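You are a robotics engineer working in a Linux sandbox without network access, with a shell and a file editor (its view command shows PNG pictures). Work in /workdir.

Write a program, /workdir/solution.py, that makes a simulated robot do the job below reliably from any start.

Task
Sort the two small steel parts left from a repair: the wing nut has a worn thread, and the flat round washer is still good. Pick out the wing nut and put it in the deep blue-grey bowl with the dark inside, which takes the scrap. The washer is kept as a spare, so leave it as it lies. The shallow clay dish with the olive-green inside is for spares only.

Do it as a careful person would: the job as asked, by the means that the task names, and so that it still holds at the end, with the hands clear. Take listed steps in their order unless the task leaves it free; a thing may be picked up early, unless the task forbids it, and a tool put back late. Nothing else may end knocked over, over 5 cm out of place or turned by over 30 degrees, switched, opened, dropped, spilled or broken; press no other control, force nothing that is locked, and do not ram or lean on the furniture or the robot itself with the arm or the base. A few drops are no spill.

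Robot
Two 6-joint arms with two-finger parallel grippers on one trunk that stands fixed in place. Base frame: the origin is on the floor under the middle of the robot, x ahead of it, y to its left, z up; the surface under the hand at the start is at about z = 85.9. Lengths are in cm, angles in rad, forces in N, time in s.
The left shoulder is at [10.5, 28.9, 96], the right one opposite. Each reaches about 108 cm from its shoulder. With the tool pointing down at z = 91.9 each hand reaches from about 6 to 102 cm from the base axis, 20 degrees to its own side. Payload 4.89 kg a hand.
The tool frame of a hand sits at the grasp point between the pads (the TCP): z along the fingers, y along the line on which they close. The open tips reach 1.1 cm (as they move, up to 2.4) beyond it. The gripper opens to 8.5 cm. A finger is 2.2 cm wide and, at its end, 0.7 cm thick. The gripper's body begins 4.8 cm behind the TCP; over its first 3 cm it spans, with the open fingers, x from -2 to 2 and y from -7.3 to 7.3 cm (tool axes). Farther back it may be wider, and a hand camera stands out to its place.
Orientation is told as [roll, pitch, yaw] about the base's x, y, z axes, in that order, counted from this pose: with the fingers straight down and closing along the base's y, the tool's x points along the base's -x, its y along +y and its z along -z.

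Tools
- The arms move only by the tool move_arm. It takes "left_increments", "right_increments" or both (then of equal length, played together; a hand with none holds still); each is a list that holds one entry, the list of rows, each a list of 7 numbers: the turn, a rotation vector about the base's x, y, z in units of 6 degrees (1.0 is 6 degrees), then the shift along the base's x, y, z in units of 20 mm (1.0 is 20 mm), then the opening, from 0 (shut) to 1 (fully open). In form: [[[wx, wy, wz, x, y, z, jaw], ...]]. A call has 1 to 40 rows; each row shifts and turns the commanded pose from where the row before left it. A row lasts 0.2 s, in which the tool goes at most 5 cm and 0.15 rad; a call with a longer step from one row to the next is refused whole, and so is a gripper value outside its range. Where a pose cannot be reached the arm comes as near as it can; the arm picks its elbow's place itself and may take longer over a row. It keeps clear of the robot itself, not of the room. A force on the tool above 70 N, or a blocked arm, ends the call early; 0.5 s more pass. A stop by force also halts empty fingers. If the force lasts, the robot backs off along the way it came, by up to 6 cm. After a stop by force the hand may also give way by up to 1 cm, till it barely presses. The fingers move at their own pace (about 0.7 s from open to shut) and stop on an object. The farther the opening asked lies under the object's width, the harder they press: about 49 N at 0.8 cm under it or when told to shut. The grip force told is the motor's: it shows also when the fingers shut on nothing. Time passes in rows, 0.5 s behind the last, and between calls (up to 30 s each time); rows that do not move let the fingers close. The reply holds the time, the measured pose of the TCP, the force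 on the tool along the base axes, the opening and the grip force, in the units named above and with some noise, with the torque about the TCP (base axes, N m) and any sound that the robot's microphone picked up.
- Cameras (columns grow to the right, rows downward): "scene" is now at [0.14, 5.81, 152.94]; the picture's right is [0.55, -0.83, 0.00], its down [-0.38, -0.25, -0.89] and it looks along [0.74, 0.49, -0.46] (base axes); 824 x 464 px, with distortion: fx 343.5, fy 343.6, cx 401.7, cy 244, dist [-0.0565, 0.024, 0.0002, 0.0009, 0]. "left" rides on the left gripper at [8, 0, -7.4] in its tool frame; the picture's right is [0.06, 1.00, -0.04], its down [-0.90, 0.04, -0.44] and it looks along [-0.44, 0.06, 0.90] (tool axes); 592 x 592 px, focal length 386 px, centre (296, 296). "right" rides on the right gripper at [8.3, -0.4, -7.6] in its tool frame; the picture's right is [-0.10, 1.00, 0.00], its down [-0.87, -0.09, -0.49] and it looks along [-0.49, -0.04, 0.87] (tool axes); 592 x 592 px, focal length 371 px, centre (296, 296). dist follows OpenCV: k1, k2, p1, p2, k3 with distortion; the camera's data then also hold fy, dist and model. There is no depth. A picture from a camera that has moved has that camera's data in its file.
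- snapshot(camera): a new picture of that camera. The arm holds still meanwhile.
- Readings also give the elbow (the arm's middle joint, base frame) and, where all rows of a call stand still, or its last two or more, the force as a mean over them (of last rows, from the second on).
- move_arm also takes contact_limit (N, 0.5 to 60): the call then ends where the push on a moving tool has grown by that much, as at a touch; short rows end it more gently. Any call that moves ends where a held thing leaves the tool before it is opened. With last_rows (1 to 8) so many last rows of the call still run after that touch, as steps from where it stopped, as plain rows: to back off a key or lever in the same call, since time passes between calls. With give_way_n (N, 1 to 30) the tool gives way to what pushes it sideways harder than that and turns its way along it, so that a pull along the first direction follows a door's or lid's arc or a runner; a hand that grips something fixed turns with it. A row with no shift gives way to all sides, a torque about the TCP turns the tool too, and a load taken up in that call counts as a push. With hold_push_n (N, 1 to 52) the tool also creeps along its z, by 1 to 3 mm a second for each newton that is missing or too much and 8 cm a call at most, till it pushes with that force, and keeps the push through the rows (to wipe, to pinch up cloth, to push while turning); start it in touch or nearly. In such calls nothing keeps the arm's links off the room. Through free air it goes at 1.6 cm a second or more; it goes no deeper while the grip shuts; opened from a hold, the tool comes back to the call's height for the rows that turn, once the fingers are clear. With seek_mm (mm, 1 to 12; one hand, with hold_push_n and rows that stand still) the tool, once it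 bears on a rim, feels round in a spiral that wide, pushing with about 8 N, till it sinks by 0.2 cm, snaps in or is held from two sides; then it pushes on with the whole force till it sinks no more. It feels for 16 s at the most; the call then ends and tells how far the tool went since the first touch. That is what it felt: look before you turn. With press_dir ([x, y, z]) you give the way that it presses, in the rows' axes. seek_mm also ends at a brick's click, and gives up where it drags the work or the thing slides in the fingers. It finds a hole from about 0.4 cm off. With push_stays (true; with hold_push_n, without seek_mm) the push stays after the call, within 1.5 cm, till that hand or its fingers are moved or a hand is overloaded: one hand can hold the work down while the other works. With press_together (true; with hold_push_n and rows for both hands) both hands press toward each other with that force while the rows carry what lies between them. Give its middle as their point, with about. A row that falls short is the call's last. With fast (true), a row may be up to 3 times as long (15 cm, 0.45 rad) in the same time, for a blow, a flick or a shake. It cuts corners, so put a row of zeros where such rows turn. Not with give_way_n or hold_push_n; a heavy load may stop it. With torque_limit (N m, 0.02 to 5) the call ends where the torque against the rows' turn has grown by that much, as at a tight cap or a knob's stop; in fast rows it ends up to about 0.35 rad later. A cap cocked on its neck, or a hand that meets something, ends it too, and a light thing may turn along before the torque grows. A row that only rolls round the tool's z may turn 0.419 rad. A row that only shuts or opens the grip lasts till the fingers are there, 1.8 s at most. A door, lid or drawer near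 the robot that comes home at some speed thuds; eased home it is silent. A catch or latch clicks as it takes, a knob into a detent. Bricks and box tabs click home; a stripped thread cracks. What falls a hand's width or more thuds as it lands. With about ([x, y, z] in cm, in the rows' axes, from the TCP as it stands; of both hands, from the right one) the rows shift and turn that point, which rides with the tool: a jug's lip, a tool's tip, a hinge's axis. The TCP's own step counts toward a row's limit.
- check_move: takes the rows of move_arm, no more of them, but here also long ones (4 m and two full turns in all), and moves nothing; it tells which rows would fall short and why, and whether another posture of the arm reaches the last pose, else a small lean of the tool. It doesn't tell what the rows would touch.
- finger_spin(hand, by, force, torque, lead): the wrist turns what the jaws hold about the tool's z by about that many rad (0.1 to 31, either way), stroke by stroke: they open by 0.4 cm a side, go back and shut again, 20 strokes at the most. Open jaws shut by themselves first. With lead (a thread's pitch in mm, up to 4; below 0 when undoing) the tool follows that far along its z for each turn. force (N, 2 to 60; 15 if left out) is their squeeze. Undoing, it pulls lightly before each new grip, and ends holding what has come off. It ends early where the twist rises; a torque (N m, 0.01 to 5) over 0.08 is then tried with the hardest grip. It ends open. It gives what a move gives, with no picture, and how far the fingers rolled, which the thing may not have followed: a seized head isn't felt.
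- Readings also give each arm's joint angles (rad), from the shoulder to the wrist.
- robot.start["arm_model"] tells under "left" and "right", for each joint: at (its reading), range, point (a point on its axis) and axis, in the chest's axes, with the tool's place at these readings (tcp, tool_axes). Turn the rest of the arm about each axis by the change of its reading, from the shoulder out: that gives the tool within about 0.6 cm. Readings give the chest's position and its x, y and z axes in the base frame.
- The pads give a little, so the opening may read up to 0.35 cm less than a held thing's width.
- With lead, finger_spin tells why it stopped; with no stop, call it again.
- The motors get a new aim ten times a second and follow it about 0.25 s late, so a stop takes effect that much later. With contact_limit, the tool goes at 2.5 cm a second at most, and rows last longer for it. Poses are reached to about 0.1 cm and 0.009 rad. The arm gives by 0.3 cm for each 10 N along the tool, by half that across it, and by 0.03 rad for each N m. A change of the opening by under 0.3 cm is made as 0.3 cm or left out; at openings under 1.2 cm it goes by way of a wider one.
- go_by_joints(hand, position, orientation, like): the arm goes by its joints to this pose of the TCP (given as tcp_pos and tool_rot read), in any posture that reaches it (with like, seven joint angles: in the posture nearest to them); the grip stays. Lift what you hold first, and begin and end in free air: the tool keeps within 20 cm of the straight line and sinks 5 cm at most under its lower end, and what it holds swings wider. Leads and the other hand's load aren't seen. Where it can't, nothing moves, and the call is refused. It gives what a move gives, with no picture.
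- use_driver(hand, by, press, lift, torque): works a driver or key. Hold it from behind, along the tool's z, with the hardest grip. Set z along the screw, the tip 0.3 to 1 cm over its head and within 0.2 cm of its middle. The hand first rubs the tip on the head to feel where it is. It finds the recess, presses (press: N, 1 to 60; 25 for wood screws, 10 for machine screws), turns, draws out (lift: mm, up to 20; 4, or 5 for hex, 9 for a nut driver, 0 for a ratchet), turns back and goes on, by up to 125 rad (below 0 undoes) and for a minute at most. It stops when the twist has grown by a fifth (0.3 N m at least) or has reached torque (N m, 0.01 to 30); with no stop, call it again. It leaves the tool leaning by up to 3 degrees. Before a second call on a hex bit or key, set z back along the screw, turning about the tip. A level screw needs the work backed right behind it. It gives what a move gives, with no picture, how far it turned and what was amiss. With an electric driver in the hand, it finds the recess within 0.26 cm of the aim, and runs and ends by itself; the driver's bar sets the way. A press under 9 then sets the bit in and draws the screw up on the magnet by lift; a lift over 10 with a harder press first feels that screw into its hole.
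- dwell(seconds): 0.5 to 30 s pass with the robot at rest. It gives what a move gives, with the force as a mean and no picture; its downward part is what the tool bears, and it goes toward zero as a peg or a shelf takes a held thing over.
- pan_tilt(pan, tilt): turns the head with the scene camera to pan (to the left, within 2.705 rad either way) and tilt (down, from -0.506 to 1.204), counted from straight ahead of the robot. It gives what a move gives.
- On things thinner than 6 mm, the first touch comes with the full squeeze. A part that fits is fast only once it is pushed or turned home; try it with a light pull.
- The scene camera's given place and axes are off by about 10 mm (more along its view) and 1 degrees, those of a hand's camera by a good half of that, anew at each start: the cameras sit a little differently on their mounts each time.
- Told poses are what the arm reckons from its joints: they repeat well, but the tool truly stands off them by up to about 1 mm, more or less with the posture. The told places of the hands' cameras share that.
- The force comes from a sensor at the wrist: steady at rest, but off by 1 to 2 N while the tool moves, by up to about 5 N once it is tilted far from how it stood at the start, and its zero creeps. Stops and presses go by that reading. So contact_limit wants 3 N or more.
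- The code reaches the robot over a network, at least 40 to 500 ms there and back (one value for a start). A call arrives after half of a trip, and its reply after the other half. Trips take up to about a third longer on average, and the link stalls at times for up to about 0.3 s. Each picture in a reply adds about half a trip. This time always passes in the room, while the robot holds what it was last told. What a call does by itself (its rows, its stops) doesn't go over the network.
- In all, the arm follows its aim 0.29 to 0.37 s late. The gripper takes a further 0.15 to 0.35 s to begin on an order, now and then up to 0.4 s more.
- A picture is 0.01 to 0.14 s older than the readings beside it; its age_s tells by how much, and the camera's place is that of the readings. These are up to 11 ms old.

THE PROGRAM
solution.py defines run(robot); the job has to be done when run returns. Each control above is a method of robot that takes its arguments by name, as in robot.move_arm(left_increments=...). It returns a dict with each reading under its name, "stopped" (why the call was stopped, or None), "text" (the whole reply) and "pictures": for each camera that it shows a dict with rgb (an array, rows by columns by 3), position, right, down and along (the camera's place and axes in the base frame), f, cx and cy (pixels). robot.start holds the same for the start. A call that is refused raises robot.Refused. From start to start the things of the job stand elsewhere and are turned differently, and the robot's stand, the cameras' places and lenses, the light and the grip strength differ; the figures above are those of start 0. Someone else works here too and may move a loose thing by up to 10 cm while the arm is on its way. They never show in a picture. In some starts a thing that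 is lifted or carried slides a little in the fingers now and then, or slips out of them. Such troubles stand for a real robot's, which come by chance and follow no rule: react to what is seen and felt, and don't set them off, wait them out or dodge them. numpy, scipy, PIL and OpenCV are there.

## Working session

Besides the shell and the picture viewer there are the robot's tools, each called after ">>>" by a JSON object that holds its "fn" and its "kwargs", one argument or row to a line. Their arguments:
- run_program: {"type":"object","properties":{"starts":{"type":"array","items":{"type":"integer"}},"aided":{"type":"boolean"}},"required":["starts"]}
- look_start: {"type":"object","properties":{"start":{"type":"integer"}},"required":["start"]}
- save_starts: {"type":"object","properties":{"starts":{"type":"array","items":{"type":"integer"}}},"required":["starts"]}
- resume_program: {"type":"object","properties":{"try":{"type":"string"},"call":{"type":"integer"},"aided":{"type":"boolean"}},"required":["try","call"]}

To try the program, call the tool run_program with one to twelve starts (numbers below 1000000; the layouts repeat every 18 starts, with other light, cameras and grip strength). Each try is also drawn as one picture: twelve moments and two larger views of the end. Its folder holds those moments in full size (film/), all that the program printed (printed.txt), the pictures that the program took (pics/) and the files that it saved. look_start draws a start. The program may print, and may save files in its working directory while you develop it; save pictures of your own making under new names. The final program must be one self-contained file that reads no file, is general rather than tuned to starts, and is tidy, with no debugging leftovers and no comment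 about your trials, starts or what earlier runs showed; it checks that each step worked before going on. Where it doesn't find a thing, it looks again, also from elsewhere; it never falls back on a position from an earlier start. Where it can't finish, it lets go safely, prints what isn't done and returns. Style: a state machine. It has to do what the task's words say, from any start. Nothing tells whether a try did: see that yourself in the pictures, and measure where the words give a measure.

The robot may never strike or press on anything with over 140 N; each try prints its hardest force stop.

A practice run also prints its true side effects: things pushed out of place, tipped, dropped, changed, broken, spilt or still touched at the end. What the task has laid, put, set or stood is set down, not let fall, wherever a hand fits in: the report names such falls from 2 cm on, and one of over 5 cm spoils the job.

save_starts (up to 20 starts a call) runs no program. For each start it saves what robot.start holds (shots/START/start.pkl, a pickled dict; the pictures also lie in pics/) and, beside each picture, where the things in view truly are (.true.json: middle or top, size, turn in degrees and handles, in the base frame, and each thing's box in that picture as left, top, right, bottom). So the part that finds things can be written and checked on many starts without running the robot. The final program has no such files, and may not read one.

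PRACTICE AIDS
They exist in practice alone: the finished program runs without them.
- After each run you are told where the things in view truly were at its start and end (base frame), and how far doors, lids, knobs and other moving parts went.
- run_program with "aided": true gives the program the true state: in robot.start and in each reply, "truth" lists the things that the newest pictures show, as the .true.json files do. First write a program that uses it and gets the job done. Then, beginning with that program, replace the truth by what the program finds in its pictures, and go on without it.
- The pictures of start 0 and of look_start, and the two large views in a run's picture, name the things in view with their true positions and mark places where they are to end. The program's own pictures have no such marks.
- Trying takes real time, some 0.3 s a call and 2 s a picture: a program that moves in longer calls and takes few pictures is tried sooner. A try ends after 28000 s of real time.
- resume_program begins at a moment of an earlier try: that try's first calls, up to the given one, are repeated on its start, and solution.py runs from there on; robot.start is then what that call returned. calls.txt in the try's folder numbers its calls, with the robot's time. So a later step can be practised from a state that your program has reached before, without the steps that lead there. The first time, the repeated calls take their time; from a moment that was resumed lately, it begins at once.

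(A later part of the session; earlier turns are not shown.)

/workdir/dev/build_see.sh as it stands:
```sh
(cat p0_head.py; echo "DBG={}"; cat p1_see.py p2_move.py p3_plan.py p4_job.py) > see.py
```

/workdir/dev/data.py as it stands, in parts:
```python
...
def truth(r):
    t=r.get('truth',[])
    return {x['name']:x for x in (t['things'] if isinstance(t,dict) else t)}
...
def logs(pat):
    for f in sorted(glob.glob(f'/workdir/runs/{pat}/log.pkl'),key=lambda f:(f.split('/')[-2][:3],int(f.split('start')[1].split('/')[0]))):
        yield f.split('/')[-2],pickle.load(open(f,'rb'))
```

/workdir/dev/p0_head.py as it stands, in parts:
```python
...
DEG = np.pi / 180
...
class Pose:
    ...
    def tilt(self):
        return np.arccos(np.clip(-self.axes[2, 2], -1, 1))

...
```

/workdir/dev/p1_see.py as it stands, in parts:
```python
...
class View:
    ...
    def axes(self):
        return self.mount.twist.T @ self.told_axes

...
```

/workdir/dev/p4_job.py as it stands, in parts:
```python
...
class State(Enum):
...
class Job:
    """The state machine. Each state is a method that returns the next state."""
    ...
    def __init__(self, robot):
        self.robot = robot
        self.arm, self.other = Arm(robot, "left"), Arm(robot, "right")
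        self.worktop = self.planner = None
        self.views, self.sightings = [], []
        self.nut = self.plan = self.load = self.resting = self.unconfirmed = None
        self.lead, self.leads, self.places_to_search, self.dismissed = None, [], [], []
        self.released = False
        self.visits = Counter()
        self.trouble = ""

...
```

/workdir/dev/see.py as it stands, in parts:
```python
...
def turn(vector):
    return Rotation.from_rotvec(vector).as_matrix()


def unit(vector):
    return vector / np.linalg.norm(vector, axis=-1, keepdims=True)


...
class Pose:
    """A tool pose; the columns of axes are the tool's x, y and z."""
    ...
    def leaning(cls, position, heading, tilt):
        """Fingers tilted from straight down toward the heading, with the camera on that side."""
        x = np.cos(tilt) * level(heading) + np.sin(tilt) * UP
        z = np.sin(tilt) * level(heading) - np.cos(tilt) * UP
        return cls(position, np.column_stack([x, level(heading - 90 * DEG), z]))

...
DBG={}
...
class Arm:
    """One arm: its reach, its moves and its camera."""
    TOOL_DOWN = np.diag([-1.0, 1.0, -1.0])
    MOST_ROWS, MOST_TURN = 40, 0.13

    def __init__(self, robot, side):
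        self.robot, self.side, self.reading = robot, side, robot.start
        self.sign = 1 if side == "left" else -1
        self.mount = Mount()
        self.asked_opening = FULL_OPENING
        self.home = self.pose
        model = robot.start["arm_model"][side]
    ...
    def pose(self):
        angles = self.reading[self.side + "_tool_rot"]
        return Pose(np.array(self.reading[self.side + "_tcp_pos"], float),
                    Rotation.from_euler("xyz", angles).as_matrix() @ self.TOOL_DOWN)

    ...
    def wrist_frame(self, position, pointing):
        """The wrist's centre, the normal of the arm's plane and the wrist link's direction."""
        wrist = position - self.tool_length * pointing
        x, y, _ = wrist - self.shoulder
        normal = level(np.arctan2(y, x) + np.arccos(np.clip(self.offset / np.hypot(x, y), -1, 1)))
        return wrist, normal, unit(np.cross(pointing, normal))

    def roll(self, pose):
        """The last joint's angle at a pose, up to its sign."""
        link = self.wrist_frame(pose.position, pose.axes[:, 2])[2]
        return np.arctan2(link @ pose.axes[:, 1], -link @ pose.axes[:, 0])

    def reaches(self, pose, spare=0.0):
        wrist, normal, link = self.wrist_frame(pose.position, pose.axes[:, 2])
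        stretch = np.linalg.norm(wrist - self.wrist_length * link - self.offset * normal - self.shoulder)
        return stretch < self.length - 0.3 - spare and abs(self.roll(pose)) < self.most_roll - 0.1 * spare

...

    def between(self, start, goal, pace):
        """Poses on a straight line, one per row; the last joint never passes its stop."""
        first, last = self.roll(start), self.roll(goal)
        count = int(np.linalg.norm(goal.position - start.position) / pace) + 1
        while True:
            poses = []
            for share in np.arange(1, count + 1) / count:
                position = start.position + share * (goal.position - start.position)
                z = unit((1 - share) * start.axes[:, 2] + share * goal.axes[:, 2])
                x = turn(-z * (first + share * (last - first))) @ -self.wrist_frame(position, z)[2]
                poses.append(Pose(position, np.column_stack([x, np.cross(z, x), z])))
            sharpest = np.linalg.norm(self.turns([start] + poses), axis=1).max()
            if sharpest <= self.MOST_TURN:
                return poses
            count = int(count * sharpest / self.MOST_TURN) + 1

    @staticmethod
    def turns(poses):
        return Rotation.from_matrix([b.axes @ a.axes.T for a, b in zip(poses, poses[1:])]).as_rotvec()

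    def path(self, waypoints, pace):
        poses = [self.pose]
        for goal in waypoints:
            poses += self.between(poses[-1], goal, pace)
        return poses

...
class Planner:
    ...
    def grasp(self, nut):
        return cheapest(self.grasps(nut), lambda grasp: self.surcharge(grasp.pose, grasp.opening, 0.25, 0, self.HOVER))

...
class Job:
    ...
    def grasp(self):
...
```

```bash
cd /workdir/dev && cat data.py && cat mont.py && ls /workdir /workdir/runs | head -80 && sed -n 1,40p explore2.py
```

```text
import pickle,glob,numpy as np,cv2
from mont import mont
def truth(r):
    t=r.get('truth',[])
    return {x['name']:x for x in (t['things'] if isinstance(t,dict) else t)}
def proj(p,X):
    d=np.asarray(X,float)-p['position']; z=d@p['along']
    return np.stack([p['cx']+p['f']*(d@p['right'])/z,p['cy']+p['f']*(d@p['down'])/z],-1)
def logs(pat):
    for f in sorted(glob.glob(f'/workdir/runs/{pat}/log.pkl'),key=lambda f:(f.split('/')[-2][:3],int(f.split('start')[1].split('/')[0]))):
        yield f.split('/')[-2],pickle.load(open(f,'rb'))
import sys,glob,cv2,numpy as np
def mont(ims,cols,out='/tmp/m.png',size=None):
    if size: ims=[cv2.resize(i,(size,int(size*i.shape[0]/i.shape[1])),interpolation=cv2.INTER_AREA) for i in ims]
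    h=max(i.shape[0] for i in ims); w=max(i.shape[1] for i in ims)
    ims=[np.pad(i,((0,h-i.shape[0]),(0,w-i.shape[1]),(0,0))) for i in ims]
    while len(ims)%cols: ims.append(np.zeros_like(ims[0]))
    cv2.imwrite(out,np.vstack([np.hstack(ims[i:i+cols]) for i in range(0,len(ims),cols)]))
if __name__=='__main__':
    fs=sorted(glob.glob(sys.argv[1]))
    ims=[]
    for f in fs:
        i=cv2.imread(f); cv2.putText(i,f.split('/')[-1][:3],(5,25),0,.9,(0,255,255),2); ims.append(i)
    mont(ims,int(sys.argv[2]),size=int(sys.argv[3]))
/workdir:
dev
pics
runs
shots
solution.py
start0

/workdir/runs:
002_start0
003_start1
003_start10
003_start11
003_start12
003_start2
003_start3
003_start4
003_start5
003_start6
003_start7
003_start8
003_start9
004_start13
004_start14
004_start15
004_start16
004_start17
004_start19
004_start22
004_start23
005_start24
005_start26
005_start33
005_start35
import numpy as np
from scipy.spatial.transform import Rotation as Rot

def rot(v):
    return Rot.from_rotvec(v).as_matrix()

def lean(heading, tilt):
    c, s = np.cos(heading), np.sin(heading)
    z = np.array([np.sin(tilt) * c, np.sin(tilt) * s, -np.cos(tilt)])
    x = np.array([np.cos(tilt) * c, np.cos(tilt) * s, np.sin(tilt)])
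    return np.column_stack([x, np.cross(z, x), z])

class Kin:
    def __init__(self, start, side):
        m = start["arm_model"][side]
        C = np.array(start["chest axes"]).T
        o = np.array(start["chest position"])
        self.at = np.array(m["at"]); self.range = np.array(m["range"])
        self.point = np.array(m["point"]) @ C.T + o
        self.axis = np.array(m["axis"]) @ C.T
        self.tcp = C @ m["tcp"] + o
        self.axes = C @ np.array(m["tool_axes"]).T
    def fk(self, q):
        R, t = np.eye(3), np.zeros(3)
        P, A = [], []
        Rs = rot(self.axis * (q - self.at)[:, None])
        for p, a, r in zip(self.point, self.axis, Rs):
            P.append(R @ p + t); A.append(R @ a)
            t = t + R @ (p - r @ p); R = R @ r
        return R @ self.tcp + t, R @ self.axes, np.array(P), np.array(A)
    def ik(self, pos, axes, q):
        q = np.array(q, float)
        for _ in range(60):
            p, R, P, A = self.fk(q)
            e = np.r_[(pos - p) / 30, Rot.from_matrix(axes @ R.T).as_rotvec()]
            if np.abs(e).max() < 1e-3: return q
            J = np.vstack([np.cross(A, p - P).T / 30, A.T])
            d = J.T @ np.linalg.solve(J @ J.T + 1e-4 * np.eye(6), e)
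            q = q + d * min(1, .3 / np.abs(d).max())
            q[3] = max(q[3], .05)
```

```bash
cd /workdir/dev && cat > p9_dev.py <<'EOF'


# ======== dev wrapper
import pickle, time, traceback
np.set_printoptions(precision=2, suppress=True, linewidth=160)
class Logged:
    def __init__(s, robot):
        s.r, s.start, s.Refused, s.log = robot, robot.start, robot.Refused, [("start", {}, dict(robot.start))]
        s.job = None; s.injected = 0; s.state = ''
    def call(s, name, **kw):
        r = getattr(s.r, name)(**kw); s.log.append((name, dict(kw, state=s.state), dict(r)))
        if name == 'snapshot': print('   pic', sum(l[0] == 'snapshot' for l in s.log))
        elif r['stopped']: print('   stopped:', r['stopped'])
        return r
    def move_arm(s, **kw):
        if INJECT and s.state == INJECT['state'] and s.injected < INJECT.get('times', 1) and s.job.arm.holding:
            key = s.job.arm.side + '_increments'
            rows = kw[key][0]
            if np.abs(np.array(rows)[:, :6]).sum() > 0:
                s.injected += 1
                k = max(1, int(len(rows) * INJECT['share']))
                s.call('move_arm', **{key: [rows[:k]]})
                s.call('move_arm', **{key: [[[0] * 6 + [(s.job.arm.opening + 1.0) / 8.5]] * 3]})
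                print('   INJECTED DROP')
                return s.call('move_arm', **{key: [rows[k:] + [[0] * 7] * 3]})
        return s.call('move_arm', **kw)
    def snapshot(s, **kw): return s.call('snapshot', **kw)
def show(n):
    return None if n is None else f"{n.rest} {n.place} yaw {n.yaw/DEG:.0f} span {n.span:.2f} s={n.score:.2f}"
def instrument(job, R):
    def wrap(name):
        f = getattr(job, name)
        def g():
            R.state = name; t = time.process_time()
            print(f"> {name} t={job.arm.reading['t']:.1f}")
            try: return f()
            finally:
                a = job.arm; p = a.pose; w = job.worktop
                print(f"   cpu {time.process_time()-t:.1f} {a.side} at {p.position} tilt {p.tilt/DEG:.0f} head {np.arctan2(p.axes[1,0],p.axes[0,0])/DEG:.0f} w={a.opening:.2f}")
                if w and name in ('survey', 'measure', 'inspect', 'search'):
                    print(f"   dish {w.dish.centre} r{w.dish.radius:.2f} bowl {w.bowl.centre} r{w.bowl.radius:.2f} washer {None if w.washer is None else w.washer.place} nut {show(job.nut)}")
        setattr(job, name, g)
    for st in State:
        if st is not State.END: wrap(st.name.lower())
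_match = match_nut
def match_nut(*a, **k):
    n = _match(*a, **k); print('     match', show(n)); return n
def run(robot):
    R = Logged(robot)
    try:
        R.job = job = Job(R); instrument(job, R); job.run()
    except Exception:
        traceback.print_exc(file=__import__('sys').stdout)
    finally:
        pickle.dump(R.log, open('log.pkl', 'wb'))
EOF
cat > build.sh <<'EOF'
cd /workdir/dev
sh build_see.sh
cat p0_head.py p1_see.py p2_move.py p3_plan.py p4_job.py | grep -v DBG > /workdir/solution.py
if [ "$1" != final ]; then echo "INJECT = ${2:-None}" >> /workdir/solution.py; cat p9_dev.py >> /workdir/solution.py; fi
python3 -c "import ast;ast.parse(open('/workdir/solution.py').read())"
EOF
sed -i 's/        self.worktop = self.planner = None/        self.worktop = self.planner = self.bowl_sighting = None/' p4_job.py
sh build.sh dev; tail -c 300 p4_job.py | cat -A | tail -3
```

```text
$
def run(robot):$
    Job(robot).run()$
```

>>> {"fn": "run_program", "kwargs": {
  "starts": [0],
  "aided": true
}}

```text
start 0: the program did not end by itself; ended at 0 s after 0 calls; force stops 0; side effects: none; picture: runs/006_start0/film.png
truly, at the start (base frame, cm): wing nut middle [83.6, 18.7, 87.4], turned 6.0 degrees; blue dish middle [77.2, 41.1, 88.5], turned 165.0 degrees; washer middle [86.8, 22.6, 86.6], turned 6.0 degrees; bag of nuts middle [60.2, 65.9, 92.0]; small cutting board middle [86.0, 59.9, 95.9], turned -7.0 degrees; medium cutting board middle [84.7, 67.4, 98.7], turned -1.0 degrees
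truly, at the end (base frame, cm): wing nut middle [83.6, 18.7, 87.4], turned 6.0 degrees; blue dish middle [77.2, 41.1, 88.5], turned 165.0 degrees; washer middle [86.8, 22.6, 86.6], turned 6.0 degrees; bag of nuts middle [60.2, 65.9, 92.0]; small cutting board middle [86.0, 59.9, 95.9], turned -7.0 degrees; medium cutting board middle [84.7, 67.4, 98.7], turned -1.0 degrees
> survey t=0.0
```

```bash
cd /workdir/runs/006_start0; ls -la . *; cat printed.txt; cat calls.txt
```

```text
-rw-r--r-- 1 agent agent 736180 Jan  1  1970 film.png
-rw-r--r-- 1 agent agent     15 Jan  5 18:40 printed.txt
-rw-r--r-- 1 agent agent  55424 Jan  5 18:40 solution.py

.:
total 796
drwxr-xr-x  4 agent agent   4096 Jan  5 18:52 .
drwxr-xr-x 28 agent agent   4096 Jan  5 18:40 ..
drwxr-xr-x  2 agent agent   4096 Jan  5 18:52 film
-rw-r--r--  1 agent agent 736180 Jan  1  1970 film.png
drwxr-xr-x  2 agent agent   4096 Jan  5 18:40 pics
-rw-r--r--  1 agent agent     15 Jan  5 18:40 printed.txt
-rw-r--r--  1 agent agent  55424 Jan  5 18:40 solution.py

film:
total 3032
drwxr-xr-x 2 agent agent   4096 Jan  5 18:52 .
drwxr-xr-x 4 agent agent   4096 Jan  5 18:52 ..
-rw-r--r-- 1 agent agent 255249 Jan  1  1970 00_0s.png
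-rw-r--r-- 1 agent agent 255249 Jan  1  1970 01_0s.png
-rw-r--r-- 1 agent agent 255249 Jan  1  1970 02_0s.png
-rw-r--r-- 1 agent agent 255249 Jan  1  1970 03_0s.png
-rw-r--r-- 1 agent agent 255249 Jan  1  1970 04_0s.png
-rw-r--r-- 1 agent agent 255249 Jan  1  1970 05_0s.png
-rw-r--r-- 1 agent agent 255178 Jan  1  1970 06_0s.png
-rw-r--r-- 1 agent agent 255178 Jan  1  1970 07_0s.png
-rw-r--r-- 1 agent agent 255178 Jan  1  1970 08_0s.png
-rw-r--r-- 1 agent agent 255178 Jan  1  1970 09_0s.png
-rw-r--r-- 1 agent agent 255178 Jan  1  1970 10_0s.png
-rw-r--r-- 1 agent agent 255178 Jan  1  1970 11_0s.png

pics:
total 1412
drwxr-xr-x 2 agent agent   4096 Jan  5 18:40 .
drwxr-xr-x 4 agent agent   4096 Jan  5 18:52 ..
-rw-r--r-- 1 agent agent    196 Jan  1  1970 000_left.json
-rw-r--r-- 1 agent agent 462996 Jan  1  1970 000_left.png
-rw-r--r-- 1 agent agent    197 Jan  1  1970 000_right.json
-rw-r--r-- 1 agent agent 463129 Jan  1  1970 000_right.png
-rw-r--r-- 1 agent agent    268 Jan  1  1970 000_scene.json
-rw-r--r-- 1 agent agent 489811 Jan  1  1970 000_scene.png
> survey t=0.0cat: calls.txt: No such file or directory
```

```bash
cd /workdir/dev && cat > t_arm.py <<'EOF'
import pickle,numpy as np
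from see import *
from data import logs
np.set_printoptions(precision=3,suppress=True,linewidth=160)
name,log=next(logs('004_start13'))
print(type(log),len(log),[type(x) for x in log[0]] if not isinstance(log[0],dict) else log[0].keys())
class R: pass
st=log[0][-1] if not isinstance(log[0],dict) else log[0]
R.start=st
for side in ('left','right'):
    a=Arm(R,side)
    print(side,a.shoulder,a.offset,a.length,a.wrist_length,a.tool_length,a.most_roll)
    p=a.pose; print(p.position,p.axes, a.roll(p), st[side+'_joint angles'])
    z=p.axes[:,2]
    print(turn(-z*a.roll(p))@-a.wrist_frame(p.position,z)[2], p.axes[:,0])
    print(st['arm_model'][side])
for l in log[1:]:
    r=l[-1] if not isinstance(l,dict) else l
    if 'left_tcp_pos' in r:
        for side in ('left','right'):
            a=Arm(R,side); a.reading=r; print(side,a.pose.position,round(a.roll(a.pose),3),r[side+'_joint angles'],a.reaches(a.pose),end=' | ')
        print()
EOF
timeout 60 python3 t_arm.py
```

```text
<class 'list'> 11 dict_keys(['stopped', 'text', 't', 'left_tcp_pos', 'left_tool_rot', 'left_contact_force', 'left_ft_torque', 'left_grip_width', 'left_finger_force', 'left_joint angles', 'left_elbow', 'right_tcp_pos', 'right_tool_rot', 'right_contact_force', 'right_ft_torque', 'right_grip_width', 'right_finger_force', 'right_joint angles', 'right_elbow', 'chest position', 'chest axes', 'head pan, tilt', 'truth', 'pictures', 'arm_model'])
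left [ 6.   42.02 96.  ] -13.396882999999997 81.70463981671391 10.003111545474662 24.202001494533228 3.0043300000000004
[ 42.36  45.46 121.52] [[-1.  0.  0.]
 [ 0.  1.  0.]
 [ 0.  0. -1.]] 0.4699097177741004 [-0.471, -0.337, 0.0, 1.66, 1.323, 1.571, -0.471]
[-0.59  -0.807  0.   ] [-1.  0.  0.]
{'at': [-0.47054, -0.33632, 0.0, 1.65998, 1.32383, 1.57097, -0.47106], 'range': [[-2.96706, 2.96706], [-1.65806, 1.95477], [0.0, 0.0], [0.03491, 2.86234], [-1.15192, 4.76475], [-2.96706, 2.96706], [-3.05433, 3.05433]], 'point': [[6.0, 42.0, 0.0], [12.26, 29.7, 0.0], [12.26, 29.7, 0.0], [-6.18, 35.02, 40.12], [27.7, 52.25, 49.71], [33.45, 40.93, 49.71], [42.37, 45.46, 39.71]], 'axis': [[0.0, 0.0, -1.0], [-0.4533, 0.8914, 0.0], [0.0, 0.0, 0.0], [-0.4533, 0.8914, 0.0], [0.4533, -0.8914, 0.0], [0.8914, 0.4533, 0.0002], [0.0, -0.0003, 1.0]], 'slides': [False, False, False, False, False, False, False], 'tcp': [42.37, 45.47, 25.51], 'tool_axes': [[-1.0, 0.0006, 0.0], [0.0006, 1.0, 0.0003], [0.0, 0.0003, -1.0]]}
right [  6.   -41.98  96.  ] 13.397454999999999 81.71019165996904 10.00293925241467 24.200004800420643 3.0043300000000004
[ 38.83   0.27 120.46] [[-1.  0.  0.]
 [ 0.  1.  0.]
 [ 0.  0. -1.]] 0.6571264384438482 [0.658, 0.073, 0.0, 1.337, 1.41, 1.571, 0.658]
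[-0.254 -0.967  0.   ] [-1.  0.  0.]
{'at': [0.65764, 0.07365, 0.0, 1.33692, 1.4104, 1.57132, 0.65781], 'range': [[-2.96706, 2.96706], [-1.65806, 1.95477], [0.0, 0.0], [0.03491, 2.86234], [-1.15192, 4.76475], [-2.96706, 2.96706], [-3.05433, 3.05433]], 'point': [[6.0, -42.0, 0.0], [-2.44, -31.08, 0.0], [-2.44, -31.08, 0.0], [8.04, -39.54, 42.39], [38.67, -15.88, 48.64], [30.91, -5.83, 48.64], [38.83, 0.28, 38.64]], 'axis': [[0.0, 0.0, 1.0], [-0.6113, 0.7914, 0.0], [0.0, 0.0, 0.0], [-0.6113, 0.7914, 0.0], [0.6113, -0.7914, 0.0], [-0.7914, -0.6113, 0.0], [0.0003, -0.0004, -1.0]], 'slides': [False, False, False, False, False, False, False], 'tcp': [38.83, 0.27, 24.44], 'tool_axes': [[-1.0, 0.0001, -0.0003], [0.0002, 1.0, -0.0004], [0.0003, -0.0004, -1.0]]}
```

```bash
cd /workdir/dev && python3 - <<'EOF'
s=open('p2_move.py').read()
old=s[s.index('    def between(self'):s.index('    @staticmethod\n    def turns')]
new='''    def between(self, start, goal, pace):
        """Poses on a straight line, one per row; the last joint never passes its stop."""
        first, last = self.roll(start), self.roll(goal)

        def pose_at(share):
            position = start.position + share * (goal.position - start.position)
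            z = unit((1 - share) * start.axes[:, 2] + share * goal.axes[:, 2])
            x = turn(z * (first + share * (last - first))) @ -self.wrist_frame(position, z)[2]
            return Pose(position, np.column_stack([x, np.cross(z, x), z]))

        turning = 5 * np.linalg.norm(self.turns([pose_at(k / 5) for k in range(6)]), axis=1).max()
        count = 1 + int(max(np.linalg.norm(goal.position - start.position) / pace, turning / self.MOST_TURN))
        return [pose_at(k / count) for k in range(1, count + 1)]

'''
s=s.replace(old,new).replace("MOST_ROWS, MOST_TURN = 40, 0.13","MOST_ROWS, MOST_TURN = 40, 0.12")
open('p2_move.py','w').write(s)
s=open('p9_dev.py').read()
s=s.replace("    R = Logged(robot)\n","""    R = Logged(robot)
    import signal
    def boom(*a): raise RuntimeError('cpu limit')
    try:
        signal.signal(signal.SIGPROF, boom); signal.setitimer(signal.ITIMER_PROF, 240)
    except Exception as e: print('no timer', e)
""")
open('p9_dev.py','w').write(s)
EOF
sh build.sh dev
cat > t_arm.py <<'EOF'
import pickle,numpy as np,time
from see import *
from data import logs
np.set_printoptions(precision=3,suppress=True,linewidth=160)
for name,log in logs('00[34]_*'):
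    class R: pass
    R.start=log[0]
    for side in ('left','right'):
        a=Arm(R,side)
        g=Pose.leaning(np.array([52,a.sign*10,a.home.position[2]]),a.sign*5*DEG,55*DEG)
        t=time.time();ps=a.path([g],3)
        print(name,side,a.home.position,round(a.roll(a.pose),2),round(a.roll(g),2),len(ps),np.linalg.norm(a.turns(ps),axis=1).max().round(3),np.abs(ps[-1].axes-g.axes).max().round(5),all(a.reaches(p) for p in ps),round(time.time()-t,3),end=' | ')
    print()
EOF
timeout 100 python3 t_arm.py
```

```text
003_start1 left [ 40.27  25.07 129.54] -0.1 2.71 30 0.118 0.0 True 0.005 | 003_start1 right [ 37.4  -10.29 125.38] 0.49 -2.71 30 0.117 0.0 True 0.004 | 
003_start2 left [ 48.07  28.9  121.72] 0.01 2.71 30 0.116 0.0 True 0.005 | 003_start2 right [ 53.39 -17.11 116.17] 0.23 -2.71 29 0.119 0.0 True 0.004 | 
003_start3 left [ 44.16  34.49 127.71] 0.16 2.71 30 0.118 0.0 True 0.004 | 003_start3 right [ 38.17  -6.94 126.23] 0.54 -2.71 30 0.117 0.0 True 0.004 | 
003_start4 left [ 43.31  19.35 123.6 ] -0.23 2.71 30 0.117 0.0 True 0.004 | 003_start4 right [ 43.89 -17.97 126.29] 0.26 -2.71 30 0.117 0.0 True 0.004 | 
003_start5 left [ 40.43  38.78 122.42] 0.31 2.71 30 0.12 0.0 True 0.004 | 003_start5 right [ 47.4    0.42 114.97] 0.57 -2.71 30 0.117 0.0 True 0.004 | 
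003_start6 left [ 54.8   43.19 121.91] 0.3 2.71 29 0.121 0.0 True 0.005 | 003_start6 right [ 38.82  -1.05 122.28] 0.64 -2.71 30 0.118 0.0 True 0.004 | 
003_start7 left [ 35.04  16.67 128.68] -0.36 2.71 30 0.118 0.0 True 0.004 | 003_start7 right [ 42.51 -21.02 128.07] 0.2 -2.71 30 0.117 0.0 True 0.004 | 
003_start8 left [ 40.62  38.63 123.36] 0.3 2.71 30 0.12 0.0 True 0.004 | 003_start8 right [ 47.49  -1.16 116.65] 0.55 -2.71 30 0.117 0.0 True 0.004 | 
003_start9 left [ 32.7   20.9  134.77] -0.26 2.71 30 0.119 0.0 True 0.004 | 003_start9 right [ 37.79  -8.77 128.55] 0.51 -2.71 30 0.117 0.0 True 0.004 | 
003_start10 left [ 32.72  20.86 132.53] -0.26 2.71 30 0.119 0.0 True 0.004 | 003_start10 right [ 35.88 -14.73 131.77] 0.4 -2.71 30 0.118 0.0 True 0.004 | 
003_start11 left [ 36.14  14.19 129.14] -0.41 2.71 30 0.117 0.0 True 0.004 | 003_start11 right [ 42.9 -20.2 126.7] 0.21 -2.71 30 0.117 0.0 True 0.004 | 
003_start12 left [ 49.3   26.63 123.46] -0.05 2.71 29 0.12 0.0 True 0.004 | 003_start12 right [ 38.19  -6.73 125.41] 0.55 -2.71 30 0.117 0.0 True 0.004 | 
004_start13 left [ 42.36  45.46 121.52] 0.47 2.71 30 0.121 0.0 True 0.004 | 004_start13 right [ 38.83   0.27 120.46] 0.66 -2.71 30 0.118 0.0 True 0.004 | 
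004_start14 left [ 48.87  27.4  124.62] -0.03 2.71 29 0.12 0.0 True 0.004 | 004_start14 right [ 40.1  -56.98 119.05] -0.78 -2.71 31 0.122 0.0 True 0.004 | 
004_start15 left [ 53.08  41.48 114.63] 0.28 2.71 29 0.121 0.0 True 0.004 | 004_start15 right [ 47.4   -0.51 117.  ] 0.56 -2.71 30 0.117 0.0 True 0.004 | 
004_start16 left [ 48.8   27.42 124.85] -0.03 2.71 29 0.12 0.0 True 0.004 | 004_start16 right [ 37.85  -8.67 126.89] 0.51 -2.71 30 0.117 0.0 True 0.004 | 
004_start17 left [ 33.22  20.06 130.05] -0.28 2.71 30 0.119 0.0 True 0.005 | 004_start17 right [ 44.2  -17.21 125.21] 0.28 -2.71 30 0.116 0.0 True 0.004 | 
004_start19 left [ 33.84  19.03 132.21] -0.31 2.71 30 0.119 0.0 True 0.005 | 004_start19 right [ 36.39 -13.55 129.62] 0.42 -2.71 30 0.117 0.0 True 0.004 | 
004_start22 left [ 35.54  15.61 129.65] -0.38 2.71 30 0.118 0.0 True 0.005 | 004_start22 right [ 36.76 -12.45 131.27] 0.45 -2.71 30 0.117 0.0 True 0.004 | 
004_start23 left [ 51.93  50.36 118.37] 0.47 2.71 30 0.119 0.0 True 0.005 | 004_start23 right [ 47.36   2.29 113.17] 0.6 -2.71 30 0.117 0.0 True 0.004 | 
```

>>> {"fn": "run_program", "kwargs": {
  "starts": [0],
  "aided": true
}}

```text
start 0: the program ran to its end; ended at 64 s after 26 calls; force stops 0; side effects: none; picture: runs/007_start0/film.png
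truly, at the start (base frame, cm): wing nut middle [83.6, 18.7, 87.4], turned 6.0 degrees; blue dish middle [77.2, 41.1, 88.5], turned 165.0 degrees; washer middle [86.8, 22.6, 86.6], turned 6.0 degrees; bag of nuts middle [60.2, 65.9, 92.0]; small cutting board middle [86.0, 59.9, 95.9], turned -7.0 degrees; medium cutting board middle [84.7, 67.4, 98.7], turned -1.0 degrees
truly, at the end (base frame, cm): wing nut middle [77.3, 41.2, 87.4], turned 26.0 degrees; blue dish middle [77.2, 41.1, 88.5], turned 165.0 degrees; strawberry middle [66.1, -38.2, 87.7], turned -158.0 degrees; strawberry middle [64.9, -42.6, 87.7], turned 72.0 degrees; strawberry middle [68.9, -42.8, 87.8], turned 120.0 degrees; berry dish middle [69.2, -40.4, 87.1], turned 2.0 degrees; strawberry middle [70.8, -38.1, 87.8], turned -22.0 degrees; clay dish middle [84.8, 20.2, 87.3], turned 6.0 degrees
truly, parts that move: rice cooker cook button slides from 0 (shut) to 1 (open) mm: -0 at the start, -0 to -0 on the way, -0 at the end; wide drawer cabinet top drawer slides from 0 (shut) to 491 (open) mm: 0 at the start, 0 to 0 on the way, 0 at the end
> survey t=0.0
   pic 1
   pic 2
   cpu 1.8 left at [ 52.    -0.03 115.22] tilt 55 head 15 w=8.50
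   dish [84.76 20.07 87.89] r5.65 bowl [77.16 41.17 90.22] r6.48 washer None nut None
> measure t=12.4
   pic 3
   pic 4
   cpu 0.8 left at [82.11 17.49 96.03] tilt 31 head 45 w=8.50
   dish [84.82 20.2  88.65] r5.64 bowl [77.09 40.94 90.94] r6.43 washer None nut None
> inspect t=19.7
   pic 5
     match base [83.58 18.71 86.56] yaw 6 span 3.12 s=0.62
     match base [83.56 18.68 86.56] yaw 6 span 3.12 s=0.60
     match wing [81.69 18.19 86.56] yaw 300 span 2.83 s=0.20
   cpu 3.2 left at [82.2  17.51 95.52] tilt 31 head 45 w=8.50
   dish [84.81 20.21 88.65] r5.64 bowl [77.09 40.94 90.94] r6.43 washer [86.67 22.63 86.56] nut base [83.58 18.71 86.56] yaw 6 span 3.12 s=0.62
> approach t=21.6
   pic 6
     match base [83.61 18.69 86.56] yaw 7 span 3.22 s=0.57
   cpu 1.3 left at [83.1  18.64 92.57] tilt 27 head 10 w=2.87
> grasp t=29.4
   cpu 0.0 left at [83.09 18.63 92.53] tilt 27 head 10 w=1.16
> carry t=37.7
   pic 7
   cpu 0.4 left at [76.62 40.73 95.1 ] tilt 27 head 25 w=1.16
> set_down t=42.6
   stopped: stopped in row 26 (left hand): the force on the tool changed by as much as was asked; the commanded pose now lies on the row's line, as far along as the tool got
   cpu 0.0 left at [76.78 40.82 95.14] tilt 27 head 25 w=2.64
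> verify t=52.1
   cpu 0.0 left at [76.78 40.82 95.14] tilt 27 head 25 w=2.64
> inspect t=52.1
   pic 8
     match base [77.39 41.24 86.57] yaw 27 span 3.12 s=0.72
     match wing [77.39 41.26 86.57] yaw 27 span 2.83 s=0.43
     match side [78.15 36.39 86.57] yaw 228 span 2.83 s=0.18
   cpu 3.2 left at [74.16 39.67 97.57] tilt 27 head 25 w=8.48
   dish [84.81 20.21 88.65] r5.64 bowl [77.16 41.07 90.94] r6.43 washer [86.67 22.63 86.56] nut base [77.39 41.24 86.57] yaw 27 span 3.12 s=0.72
> finish t=56.0
The wing nut is in the bowl.
   cpu 0.0 left at [ 52.05   9.98 115.08] tilt 55 head 5 w=8.48
```

View /workdir/runs/007_start0/film.png

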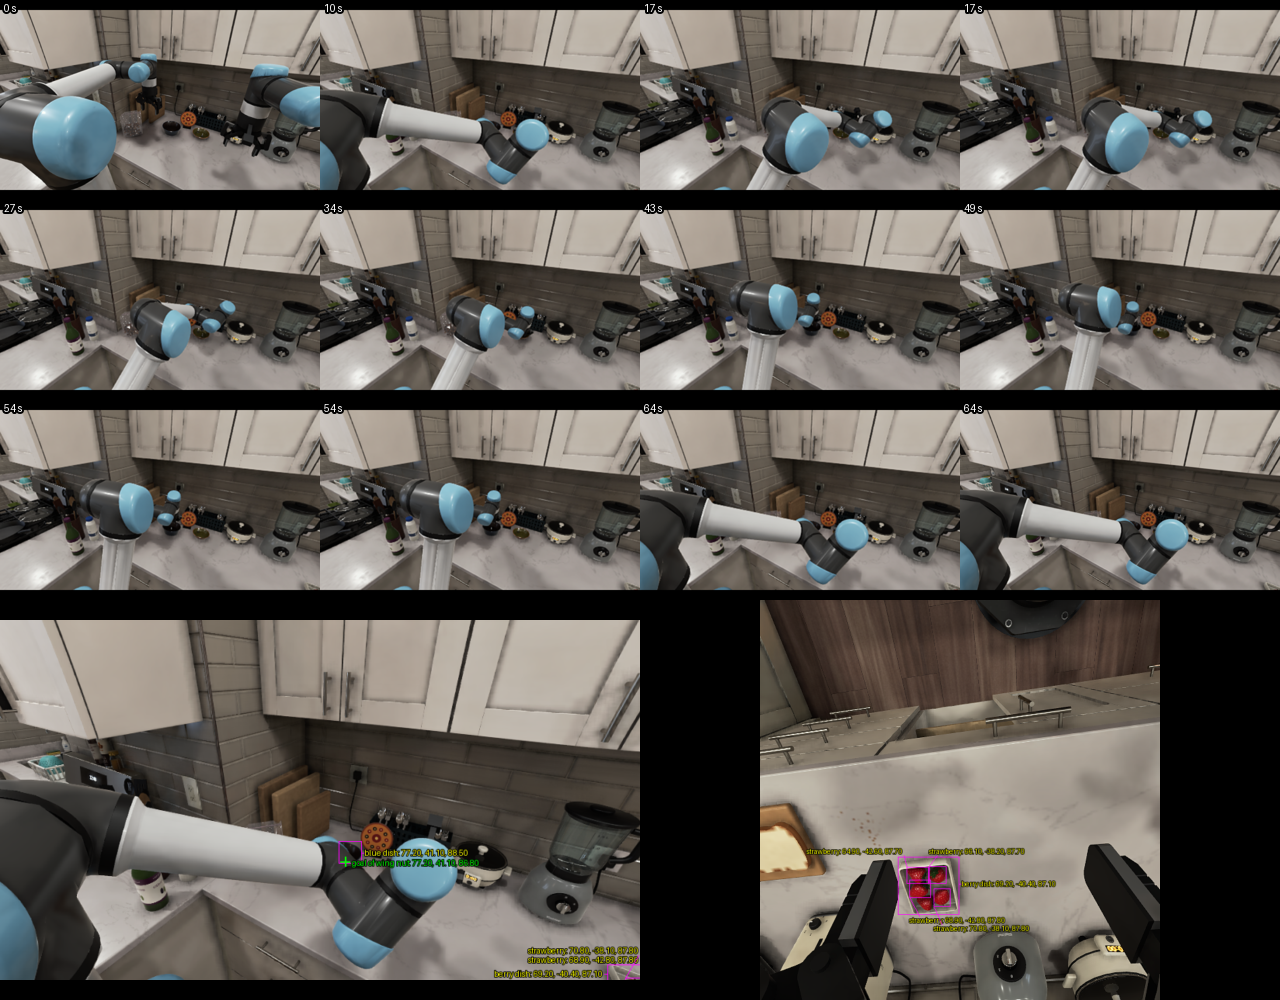

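```bash
cd /workdir/dev && python3 - <<'EOF'
s=open('p9_dev.py').read()
s=s.replace("class Logged:","""import builtins
TRACE = open('trace.txt', 'w')
def say(*a): builtins.print(*a, file=TRACE, flush=True)
def print(*a): say(*a); builtins.print(*a)
class Logged:""")
i=s.index('class Logged')
s=s[:i]+s[i:].replace("print(","say(").replace("traceback.say_exc","traceback.print_exc").replace("traceback.print_exc(file=__import__('sys').stdout)","print(traceback.format_exc())")
open('p9_dev.py','w').write(s)
EOF
sh build.sh dev
cat > summ.py <<'EOF'
import sys,glob,re,pickle,numpy as np
from data import *
np.set_printoptions(precision=2,suppress=True,linewidth=200)
for name,log in logs(sys.argv[1]):
    tr=open(f'/workdir/runs/{name}/trace.txt').read()
    st=re.findall(r'^> (\w+)',tr,re.M)
    cpu=max(map(float,re.findall(r'cpu ([\d.]+)',tr)))
    g=re.findall(r'> grasp.*?cpu [\d.]+ (\w+) at \[.*?\] (tilt.*?)\n',tr,re.S)
    T={}
    for n,k,r in log:
        for kk,v in truth(r).items(): T.setdefault(kk,[]).append(np.array(v.get('middle',v.get('top'))))
    mv={k:round(float(np.linalg.norm(v[-1]-v[0])),2) for k,v in T.items() if np.linalg.norm(v[-1]-v[0])>.05 and k!='wing nut'}
    F=max(np.linalg.norm(r[s+'_contact_force']) for n,k,r in log for s in ('left','right') if s+'_contact_force' in r)
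    print(name,' '.join(s[:4] for s in st),'|',g,'cpu',cpu,'end',T['wing nut'][-1]-T['blue dish'][-1],'moved',mv,'F',round(F,1))
EOF
```

```text
(no output)
```

>>> {"fn": "run_program", "kwargs": {
  "starts": [1,4,5,8,11,16],
  "aided": true
}}

```text
start 1: the program ran to its end; ended at 87 s after 31 calls; force stops 0; side effects: none; picture: runs/008_start1/film.png
truly, at the start (base frame, cm): blue dish middle [79.5, 22.6, 100.8], turned 166.0 degrees; washer middle [99.4, -3.2, 98.5], turned -8.0 degrees; bag of nuts middle [64.4, 48.1, 108.3], turned -41.0 degrees
truly, at the end (base frame, cm): wing nut middle [81.3, 23.3, 99.4], turned 18.0 degrees; blue dish middle [79.5, 22.6, 100.8], turned 166.0 degrees; washer middle [99.4, -3.2, 98.5], turned -8.0 degrees; bag of nuts middle [64.4, 48.1, 108.3], turned -41.0 degrees
truly, parts that move: rice cooker cook button slides from 0 (shut) to 2 (open) mm: -0 at the start, -0 to -0 on the way, -0 at the end; wide drawer cabinet top drawer slides from 0 (shut) to 554 (open) mm: 0 at the start, 0 to 0 on the way, 0 at the end
The wing nut is in the bowl.

start 4: the program ran to its end; ended at 97 s after 37 calls; force stops 0; side effects: none; picture: runs/008_start4/film.png
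truly, at the start (base frame, cm): wing nut middle [89.0, -11.6, 100.1], turned 2.0 degrees; blue dish middle [73.3, 22.2, 101.4], turned -142.0 degrees; washer middle [93.3, -7.0, 99.1], turned 2.0 degrees; bag of nuts middle [58.9, 45.1, 108.4], turned -42.0 degrees
truly, at the end (base frame, cm): wing nut middle [73.0, 22.2, 100.1], turned 20.0 degrees; blue dish middle [73.4, 22.2, 101.4], turned -142.0 degrees; washer middle [93.3, -7.0, 99.1], turned 2.0 degrees; bag of nuts middle [58.9, 45.1, 108.4], turned -42.0 degrees; salt bottle middle [38.4, 66.7, 109.4], turned -110.0 degrees; olive oil bottle middle [22.8, 64.5, 113.5], turned -90.0 degrees
truly, parts that move: rice cooker cook button slides from 0 (shut) to 2 (open) mm: -0 at the start, -0 to -0 on the way, -0 at the end; wide drawer cabinet top drawer slides from 0 (shut) to 555 (open) mm: 0 at the start, 0 to 0 on the way, 0 at the end
The wing nut is in the bowl.

start 5: the program ran to its end; ended at 70 s after 28 calls; force stops 0; side effects: none; picture: runs/008_start5/film.png
truly, at the start (base frame, cm): wing nut middle [83.6, 17.7, 86.7], turned -8.0 degrees; blue dish middle [70.0, 44.6, 87.8], turned 86.0 degrees; washer middle [87.6, 20.8, 85.9], turned -8.0 degrees; bag of nuts middle [55.4, 66.5, 91.6]
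truly, at the end (base frame, cm): wing nut middle [70.0, 44.4, 86.7], turned 17.0 degrees; blue dish middle [70.0, 44.6, 87.8], turned 86.0 degrees; strawberry middle [63.9, -36.5, 87.0], turned -157.0 degrees; strawberry middle [62.6, -40.9, 87.0], turned 73.0 degrees; strawberry middle [66.8, -41.0, 87.1], turned 121.0 degrees; berry dish middle [67.0, -38.7, 86.4], turned 3.0 degrees; strawberry middle [68.6, -36.3, 87.1], turned -21.0 degrees; strawberry middle [70.9, -40.3, 86.8], turned 86.0 degrees
truly, parts that move: rice cooker cook button slides from 0 (shut) to 1 (open) mm: -0 at the start, -0 to -0 on the way, -0 at the end; wide drawer cabinet top drawer slides from 0 (shut) to 486 (open) mm: 0 at the start, 0 to 0 on the way, 0 at the end
The wing nut is in the bowl.

start 8: the program ran to its end; ended at 78 s after 32 calls; force stops 0; side effects: none; picture: runs/008_start8/film.png
truly, at the start (base frame, cm): wing nut middle [80.9, 13.9, 89.8], turned 17.0 degrees; blue dish middle [67.4, 41.6, 91.0], turned -62.0 degrees; washer middle [83.5, 18.7, 89.0], turned 17.0 degrees; rice cooker cook button middle [82.0, -5.0, 91.6], slid to -0.0 (shut 0.0, open 0.1); bag of nuts middle [54.3, 66.2, 97.4], turned -42.0 degrees
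truly, at the end (base frame, cm): wing nut middle [67.5, 41.7, 89.8], turned 47.0 degrees; blue dish middle [67.4, 41.6, 91.0], turned -62.0 degrees; strawberry middle [58.2, -40.8, 90.1], turned -160.0 degrees; strawberry middle [56.6, -45.4, 90.1], turned 70.0 degrees; strawberry middle [61.0, -45.8, 90.2], turned 118.0 degrees; strawberry middle [63.3, -40.9, 90.2], turned -24.0 degrees; berry dish middle [61.4, -43.3, 89.5], turned 0.0 degrees; strawberry middle [65.5, -45.4, 89.9], turned 82.0 degrees; blender speed dial middle [77.8, -28.8, 96.5], turned to 0.0 degrees (shut 0.0, open 120.0)
truly, parts that move: rice cooker cook button slides from 0 (shut) to 1 (open) mm: -0 at the start, -0 to -0 on the way, -0 at the end; blender speed dial turns from 0 (shut) to 120 (open) degrees: 0 at the start, 0 to 0 on the way, 0 at the end; wide drawer cabinet top drawer slides from 0 (shut) to 506 (open) mm: 0 at the start, 0 to 0 on the way, 0 at the end
The wing nut is in the bowl.

start 11: the program ran to its end; ended at 95 s after 31 calls; force stops 0; side effects: none; picture: runs/008_start11/film.png
truly, at the start (base frame, cm): wing nut middle [92.3, -11.7, 99.9], turned -23.0 degrees; blue dish middle [82.5, 18.1, 101.3], turned -85.0 degrees; washer middle [98.1, -9.4, 99.0], turned -23.0 degrees
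truly, at the end (base frame, cm): wing nut middle [82.6, 18.2, 99.9], turned 15.0 degrees; blue dish middle [82.5, 18.1, 101.3], turned -85.0 degrees; washer middle [98.1, -9.4, 99.0], turned -23.0 degrees; bag of nuts middle [68.1, 44.8, 108.4], turned -49.0 degrees
truly, parts that move: rice cooker cook button slides from 0 (shut) to 2 (open) mm: -0 at the start, -0 to -0 on the way, -0 at the end; wide drawer cabinet top drawer slides from 0 (shut) to 556 (open) mm: 0 at the start, 0 to 0 on the way, 0 at the end
The wing nut is in the bowl.

start 16: the program ran to its end; ended at 69 s after 26 calls; force stops 0; side effects: none; picture: runs/008_start16/film.png
truly, at the start (base frame, cm): wing nut middle [95.4, 1.7, 101.1], turned 1.0 degrees; blue dish middle [80.7, 30.2, 102.6], turned 131.0 degrees; washer middle [99.9, 6.3, 100.2], turned 1.0 degrees; bag of nuts middle [59.1, 55.3, 110.2], turned -36.0 degrees
truly, at the end (base frame, cm): wing nut middle [80.8, 30.2, 101.2], turned 14.0 degrees; blue dish middle [80.7, 30.2, 102.6], turned 131.0 degrees
truly, parts that move: rice cooker cook button slides from 0 (shut) to 2 (open) mm: -0 at the start, -0 to -0 on the way, -0 at the end; wide drawer cabinet top drawer slides from 0 (shut) to 560 (open) mm: 0 at the start, 0 to 0 on the way, 0 at the end
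The wing nut is in the bowl.
```

```bash
cd /workdir/dev && python3 summ.py '008_*'; cat ../runs/008_start1/trace.txt; cat ../runs/008_start4/trace.txt | cut -c1-200
```

```text
> survey t=0.0
   pic 1
   pic 2
   cpu 1.8 left at [ 51.92   0.09 129.55] tilt 55 head 15 w=8.50
   dish [ 96.46  -5.97 101.44] r6.85 bowl [ 79.4   22.24 104.36] r7.99 washer None nut None
> change_hands t=12.1
   cpu 0.0 right at [ 37.97 -30.04 125.37] tilt 0 head 180 w=8.50
> survey t=2.4
   pic 3
   pic 4
   cpu 1.9 right at [ 51.97   0.07 125.42] tilt 55 head -15 w=8.50
   dish [ 96.53  -5.53 101.95] r6.90 bowl [ 79.62  22.95 104.9 ] r8.05 washer None nut None
> measure t=30.5
   pic 5
   pic 6
   cpu 0.7 right at [ 93.15  -5.12 108.  ] tilt 27 head -5 w=8.50
   dish [ 96.36  -5.43 101.03] r6.85 bowl [ 79.56  22.79 103.99] r8.04 washer None nut None
> inspect t=39.1
   pic 7
     match base [94.4  -6.86 98.5 ] yaw 172 span 3.44 s=0.53
     match base [94.35 -6.86 98.5 ] yaw 172 span 3.55 s=0.51
     match side [95.8  -8.21 98.5 ] yaw 274 span 3.79 s=0.19
   cpu 3.5 right at [ 93.34  -5.1  107.48] tilt 27 head -5 w=8.50
   dish [ 96.38  -5.44 101.03] r6.85 bowl [ 79.56  22.79 103.99] r8.04 washer [99.38 -3.22 98.5 ] nut base [94.4  -6.86 98.5 ] yaw 172 span 3.44 s=0.53
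> approach t=40.9
   pic 8
     match base [94.47 -6.81 98.5 ] yaw 171 span 3.90 s=0.56
   cpu 1.3 right at [ 93.93  -6.8  104.48] tilt 23 head -5 w=3.05
> grasp t=49.0
   cpu 0.0 right at [ 93.95  -6.84 104.45] tilt 23 head -5 w=1.37
> carry t=58.1
   pic 9
   cpu 0.2 right at [ 79.86  22.91 108.22] tilt 35 head 20 w=1.37
> set_down t=63.3
   stopped: stopped in row 31 (right hand): the force on the tool changed by as much as was asked; the commanded pose now lies on the row's line, as far along as the tool got
   cpu 0.0 right at [ 79.84  22.83 108.2 ] tilt 35 head 20 w=2.88
> verify t=74.6
   cpu 0.0 right at [ 79.84  22.83 108.2 ] tilt 35 head 20 w=2.88
> inspect t=74.6
   pic 10
     match base [81.21 23.42 98.52] yaw 18 span 3.67 s=0.61
     match base [81.2  23.43 98.52] yaw 18 span 3.67 s=0.62
     match wing [81.15 23.45 98.52] yaw 16 span 3.44 s=0.35
   cpu 3.5 right at [ 76.34  21.63 109.5 ] tilt 27 head 20 w=8.50
   dish [ 96.38  -5.44 101.03] r6.85 bowl [ 79.4   22.69 103.99] r8.04 washer [99.38 -3.22 98.5 ] nut base [81.2  23.43 98.52] yaw 18 span 3.67 s=0.62
> finish t=78.6
The wing nut is in the bowl.
   cpu 0.0 right at [ 51.95 -10.07 125.36] tilt 55 head -4 w=8.50
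> survey t=0.0
   pic 1
   pic 2
   cpu 1.9 left at [ 51.98   0.04 123.63] tilt 55 head 15 w=8.50
   dish [ 90.6  -10.28 101.52] r6.85 bowl [ 73.25  21.89 104.42] r7.97 washer None nut None
> change_hands t=11.6
   cpu 0.0 right at [ 37.91 -30.02 126.29] tilt 0 head -180 w=8.50
> survey t=2.0
   pic 3
   pic 4
   cpu 2.0 right at [ 51.98  -0.02 126.26] tilt 55 head -15 w=8.50
   dish [ 90.59 -10.24 100.47] r6.90 bowl [ 73.05  22.05 103.39] r8.02 washer None nut None
> measure t=29.5
   pic 5
   pic 6
   cpu 0.8 right at [ 87.47  -9.77 108.49] tilt 27 head 0 w=8.50
   dish [ 90.68  -9.8  101.57] r6.89 bowl [ 73.58  22.37 104.5 ] r8.02 washer None nut None
> inspect t=37.4
   pic 7
     match base [ 89.03 -11.6   99.02] yaw 2 span 3.45 s=0.55
     match base [ 89.07 -11.55  99.02] yaw 182 span 3.69 s=0.53
     match wing [ 89.47 -11.38  99.02] yaw 344 span 3.45 s=0.19
   cpu 3.5 right at [ 87.53  -9.75 107.99] tilt 27 head 0 w=8.50
   dish [ 90.7   -9.81 101.57] r6.89 bowl [ 73.58  22.37 104.5 ] r8.02 washer [93.28 -7.02 99.02] nut base [ 89.03 -11.6   99.02] yaw 2 span 3.45 s=0.55
> approach t=39.2
   pic 8
     match side [ 90.8  -11.85  99.02] yaw 178 span 3.57 s=0.17
   cpu 1.4 right at [ 88.43 -11.62 105.03] tilt 31 head -0 w=3.00
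> inspect t=46.7
   pic 9
     match base [ 92.16 -11.17  99.02] yaw 0 span 3.57 s=0.67
     match wing [ 92.48 -11.12  99.02] yaw 182 span 3.69 s=0.43
     match wing [ 92.1  -11.21  99.02] yaw 3 span 3.45 s=0.40
   cpu 3.6 right at [ 85.96 -11.61 107.94] tilt 27 head 0 w=8.50
   dish [ 90.7   -9.83 101.57] r6.89 bowl [ 73.58  22.37 104.5 ] r8.02 washer [93.27 -7.05 99.02] nut base [ 92.16 -11.17  99.02] yaw 0 span 3.57 s=0.67
> approach t=51.9
   pic 10
     match base [ 92.04 -11.15  99.02] yaw 2 span 3.57 s=0.59
   cpu 1.3 right at [ 91.31 -11.12 104.89] tilt 43 head -5 w=3.07
> grasp t=59.8
   cpu 0.0 right at [ 91.28 -11.08 104.87] tilt 43 head -5 w=1.35
> carry t=68.4
   pic 11
   cpu 0.3 right at [ 73.02  22.21 108.69] tilt 35 head 20 w=1.29
> set_down t=74.5
   stopped: stopped in row 31 (right hand): the force on the tool changed by as much as was asked; the commanded pose now lies on the row's line, as far along as the tool got
   cpu 0.0 right at [ 72.83  22.16 108.79] tilt 35 head 20 w=2.81
> verify t=85.7
   cpu 0.0 right at [ 72.83  22.16 108.79] tilt 35 head 20 w=2.81
> inspect t=85.7
   pic 12
     match base [73.   22.28 99.04] yaw 20 span 3.57 s=0.64
     match wing [73.06 22.27 99.04] yaw 20 span 3.45 s=0.30
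     match side [70.73 17.8  99.04] yaw 90 span 3.45 s=0.18
   cpu 3.4 right at [ 70.22  21.13 110.06] tilt 27 head 20 w=8.50
   dish [ 90.7   -9.83 101.57] r6.89 bowl [ 73.33  22.31 104.5 ] r8.02 washer [93.27 -7.05 99.02] nut base [73.   22.28 99.04] yaw 20 span 3.57 s=0.64
> finish t=89.5
The wing nut is in the bowl.
   cpu 0.0 right at [ 52.18 -10.09 126.34] tilt 55 head -5 w=8.50Traceback (most recent call last):
  File "/workdir/dev/summ.py", line 12, in <module>
    mv={k:round(float(np.linalg.norm(v[-1]-v[0])),2) for k,v in T.items() if np.linalg.norm(v[-1]-v[0])>.05 and k!='wing nut'}
                                                                                            ~~~~~^~~~~
TypeError: unsupported operand type(s) for -: 'NoneType' and 'NoneType'
```

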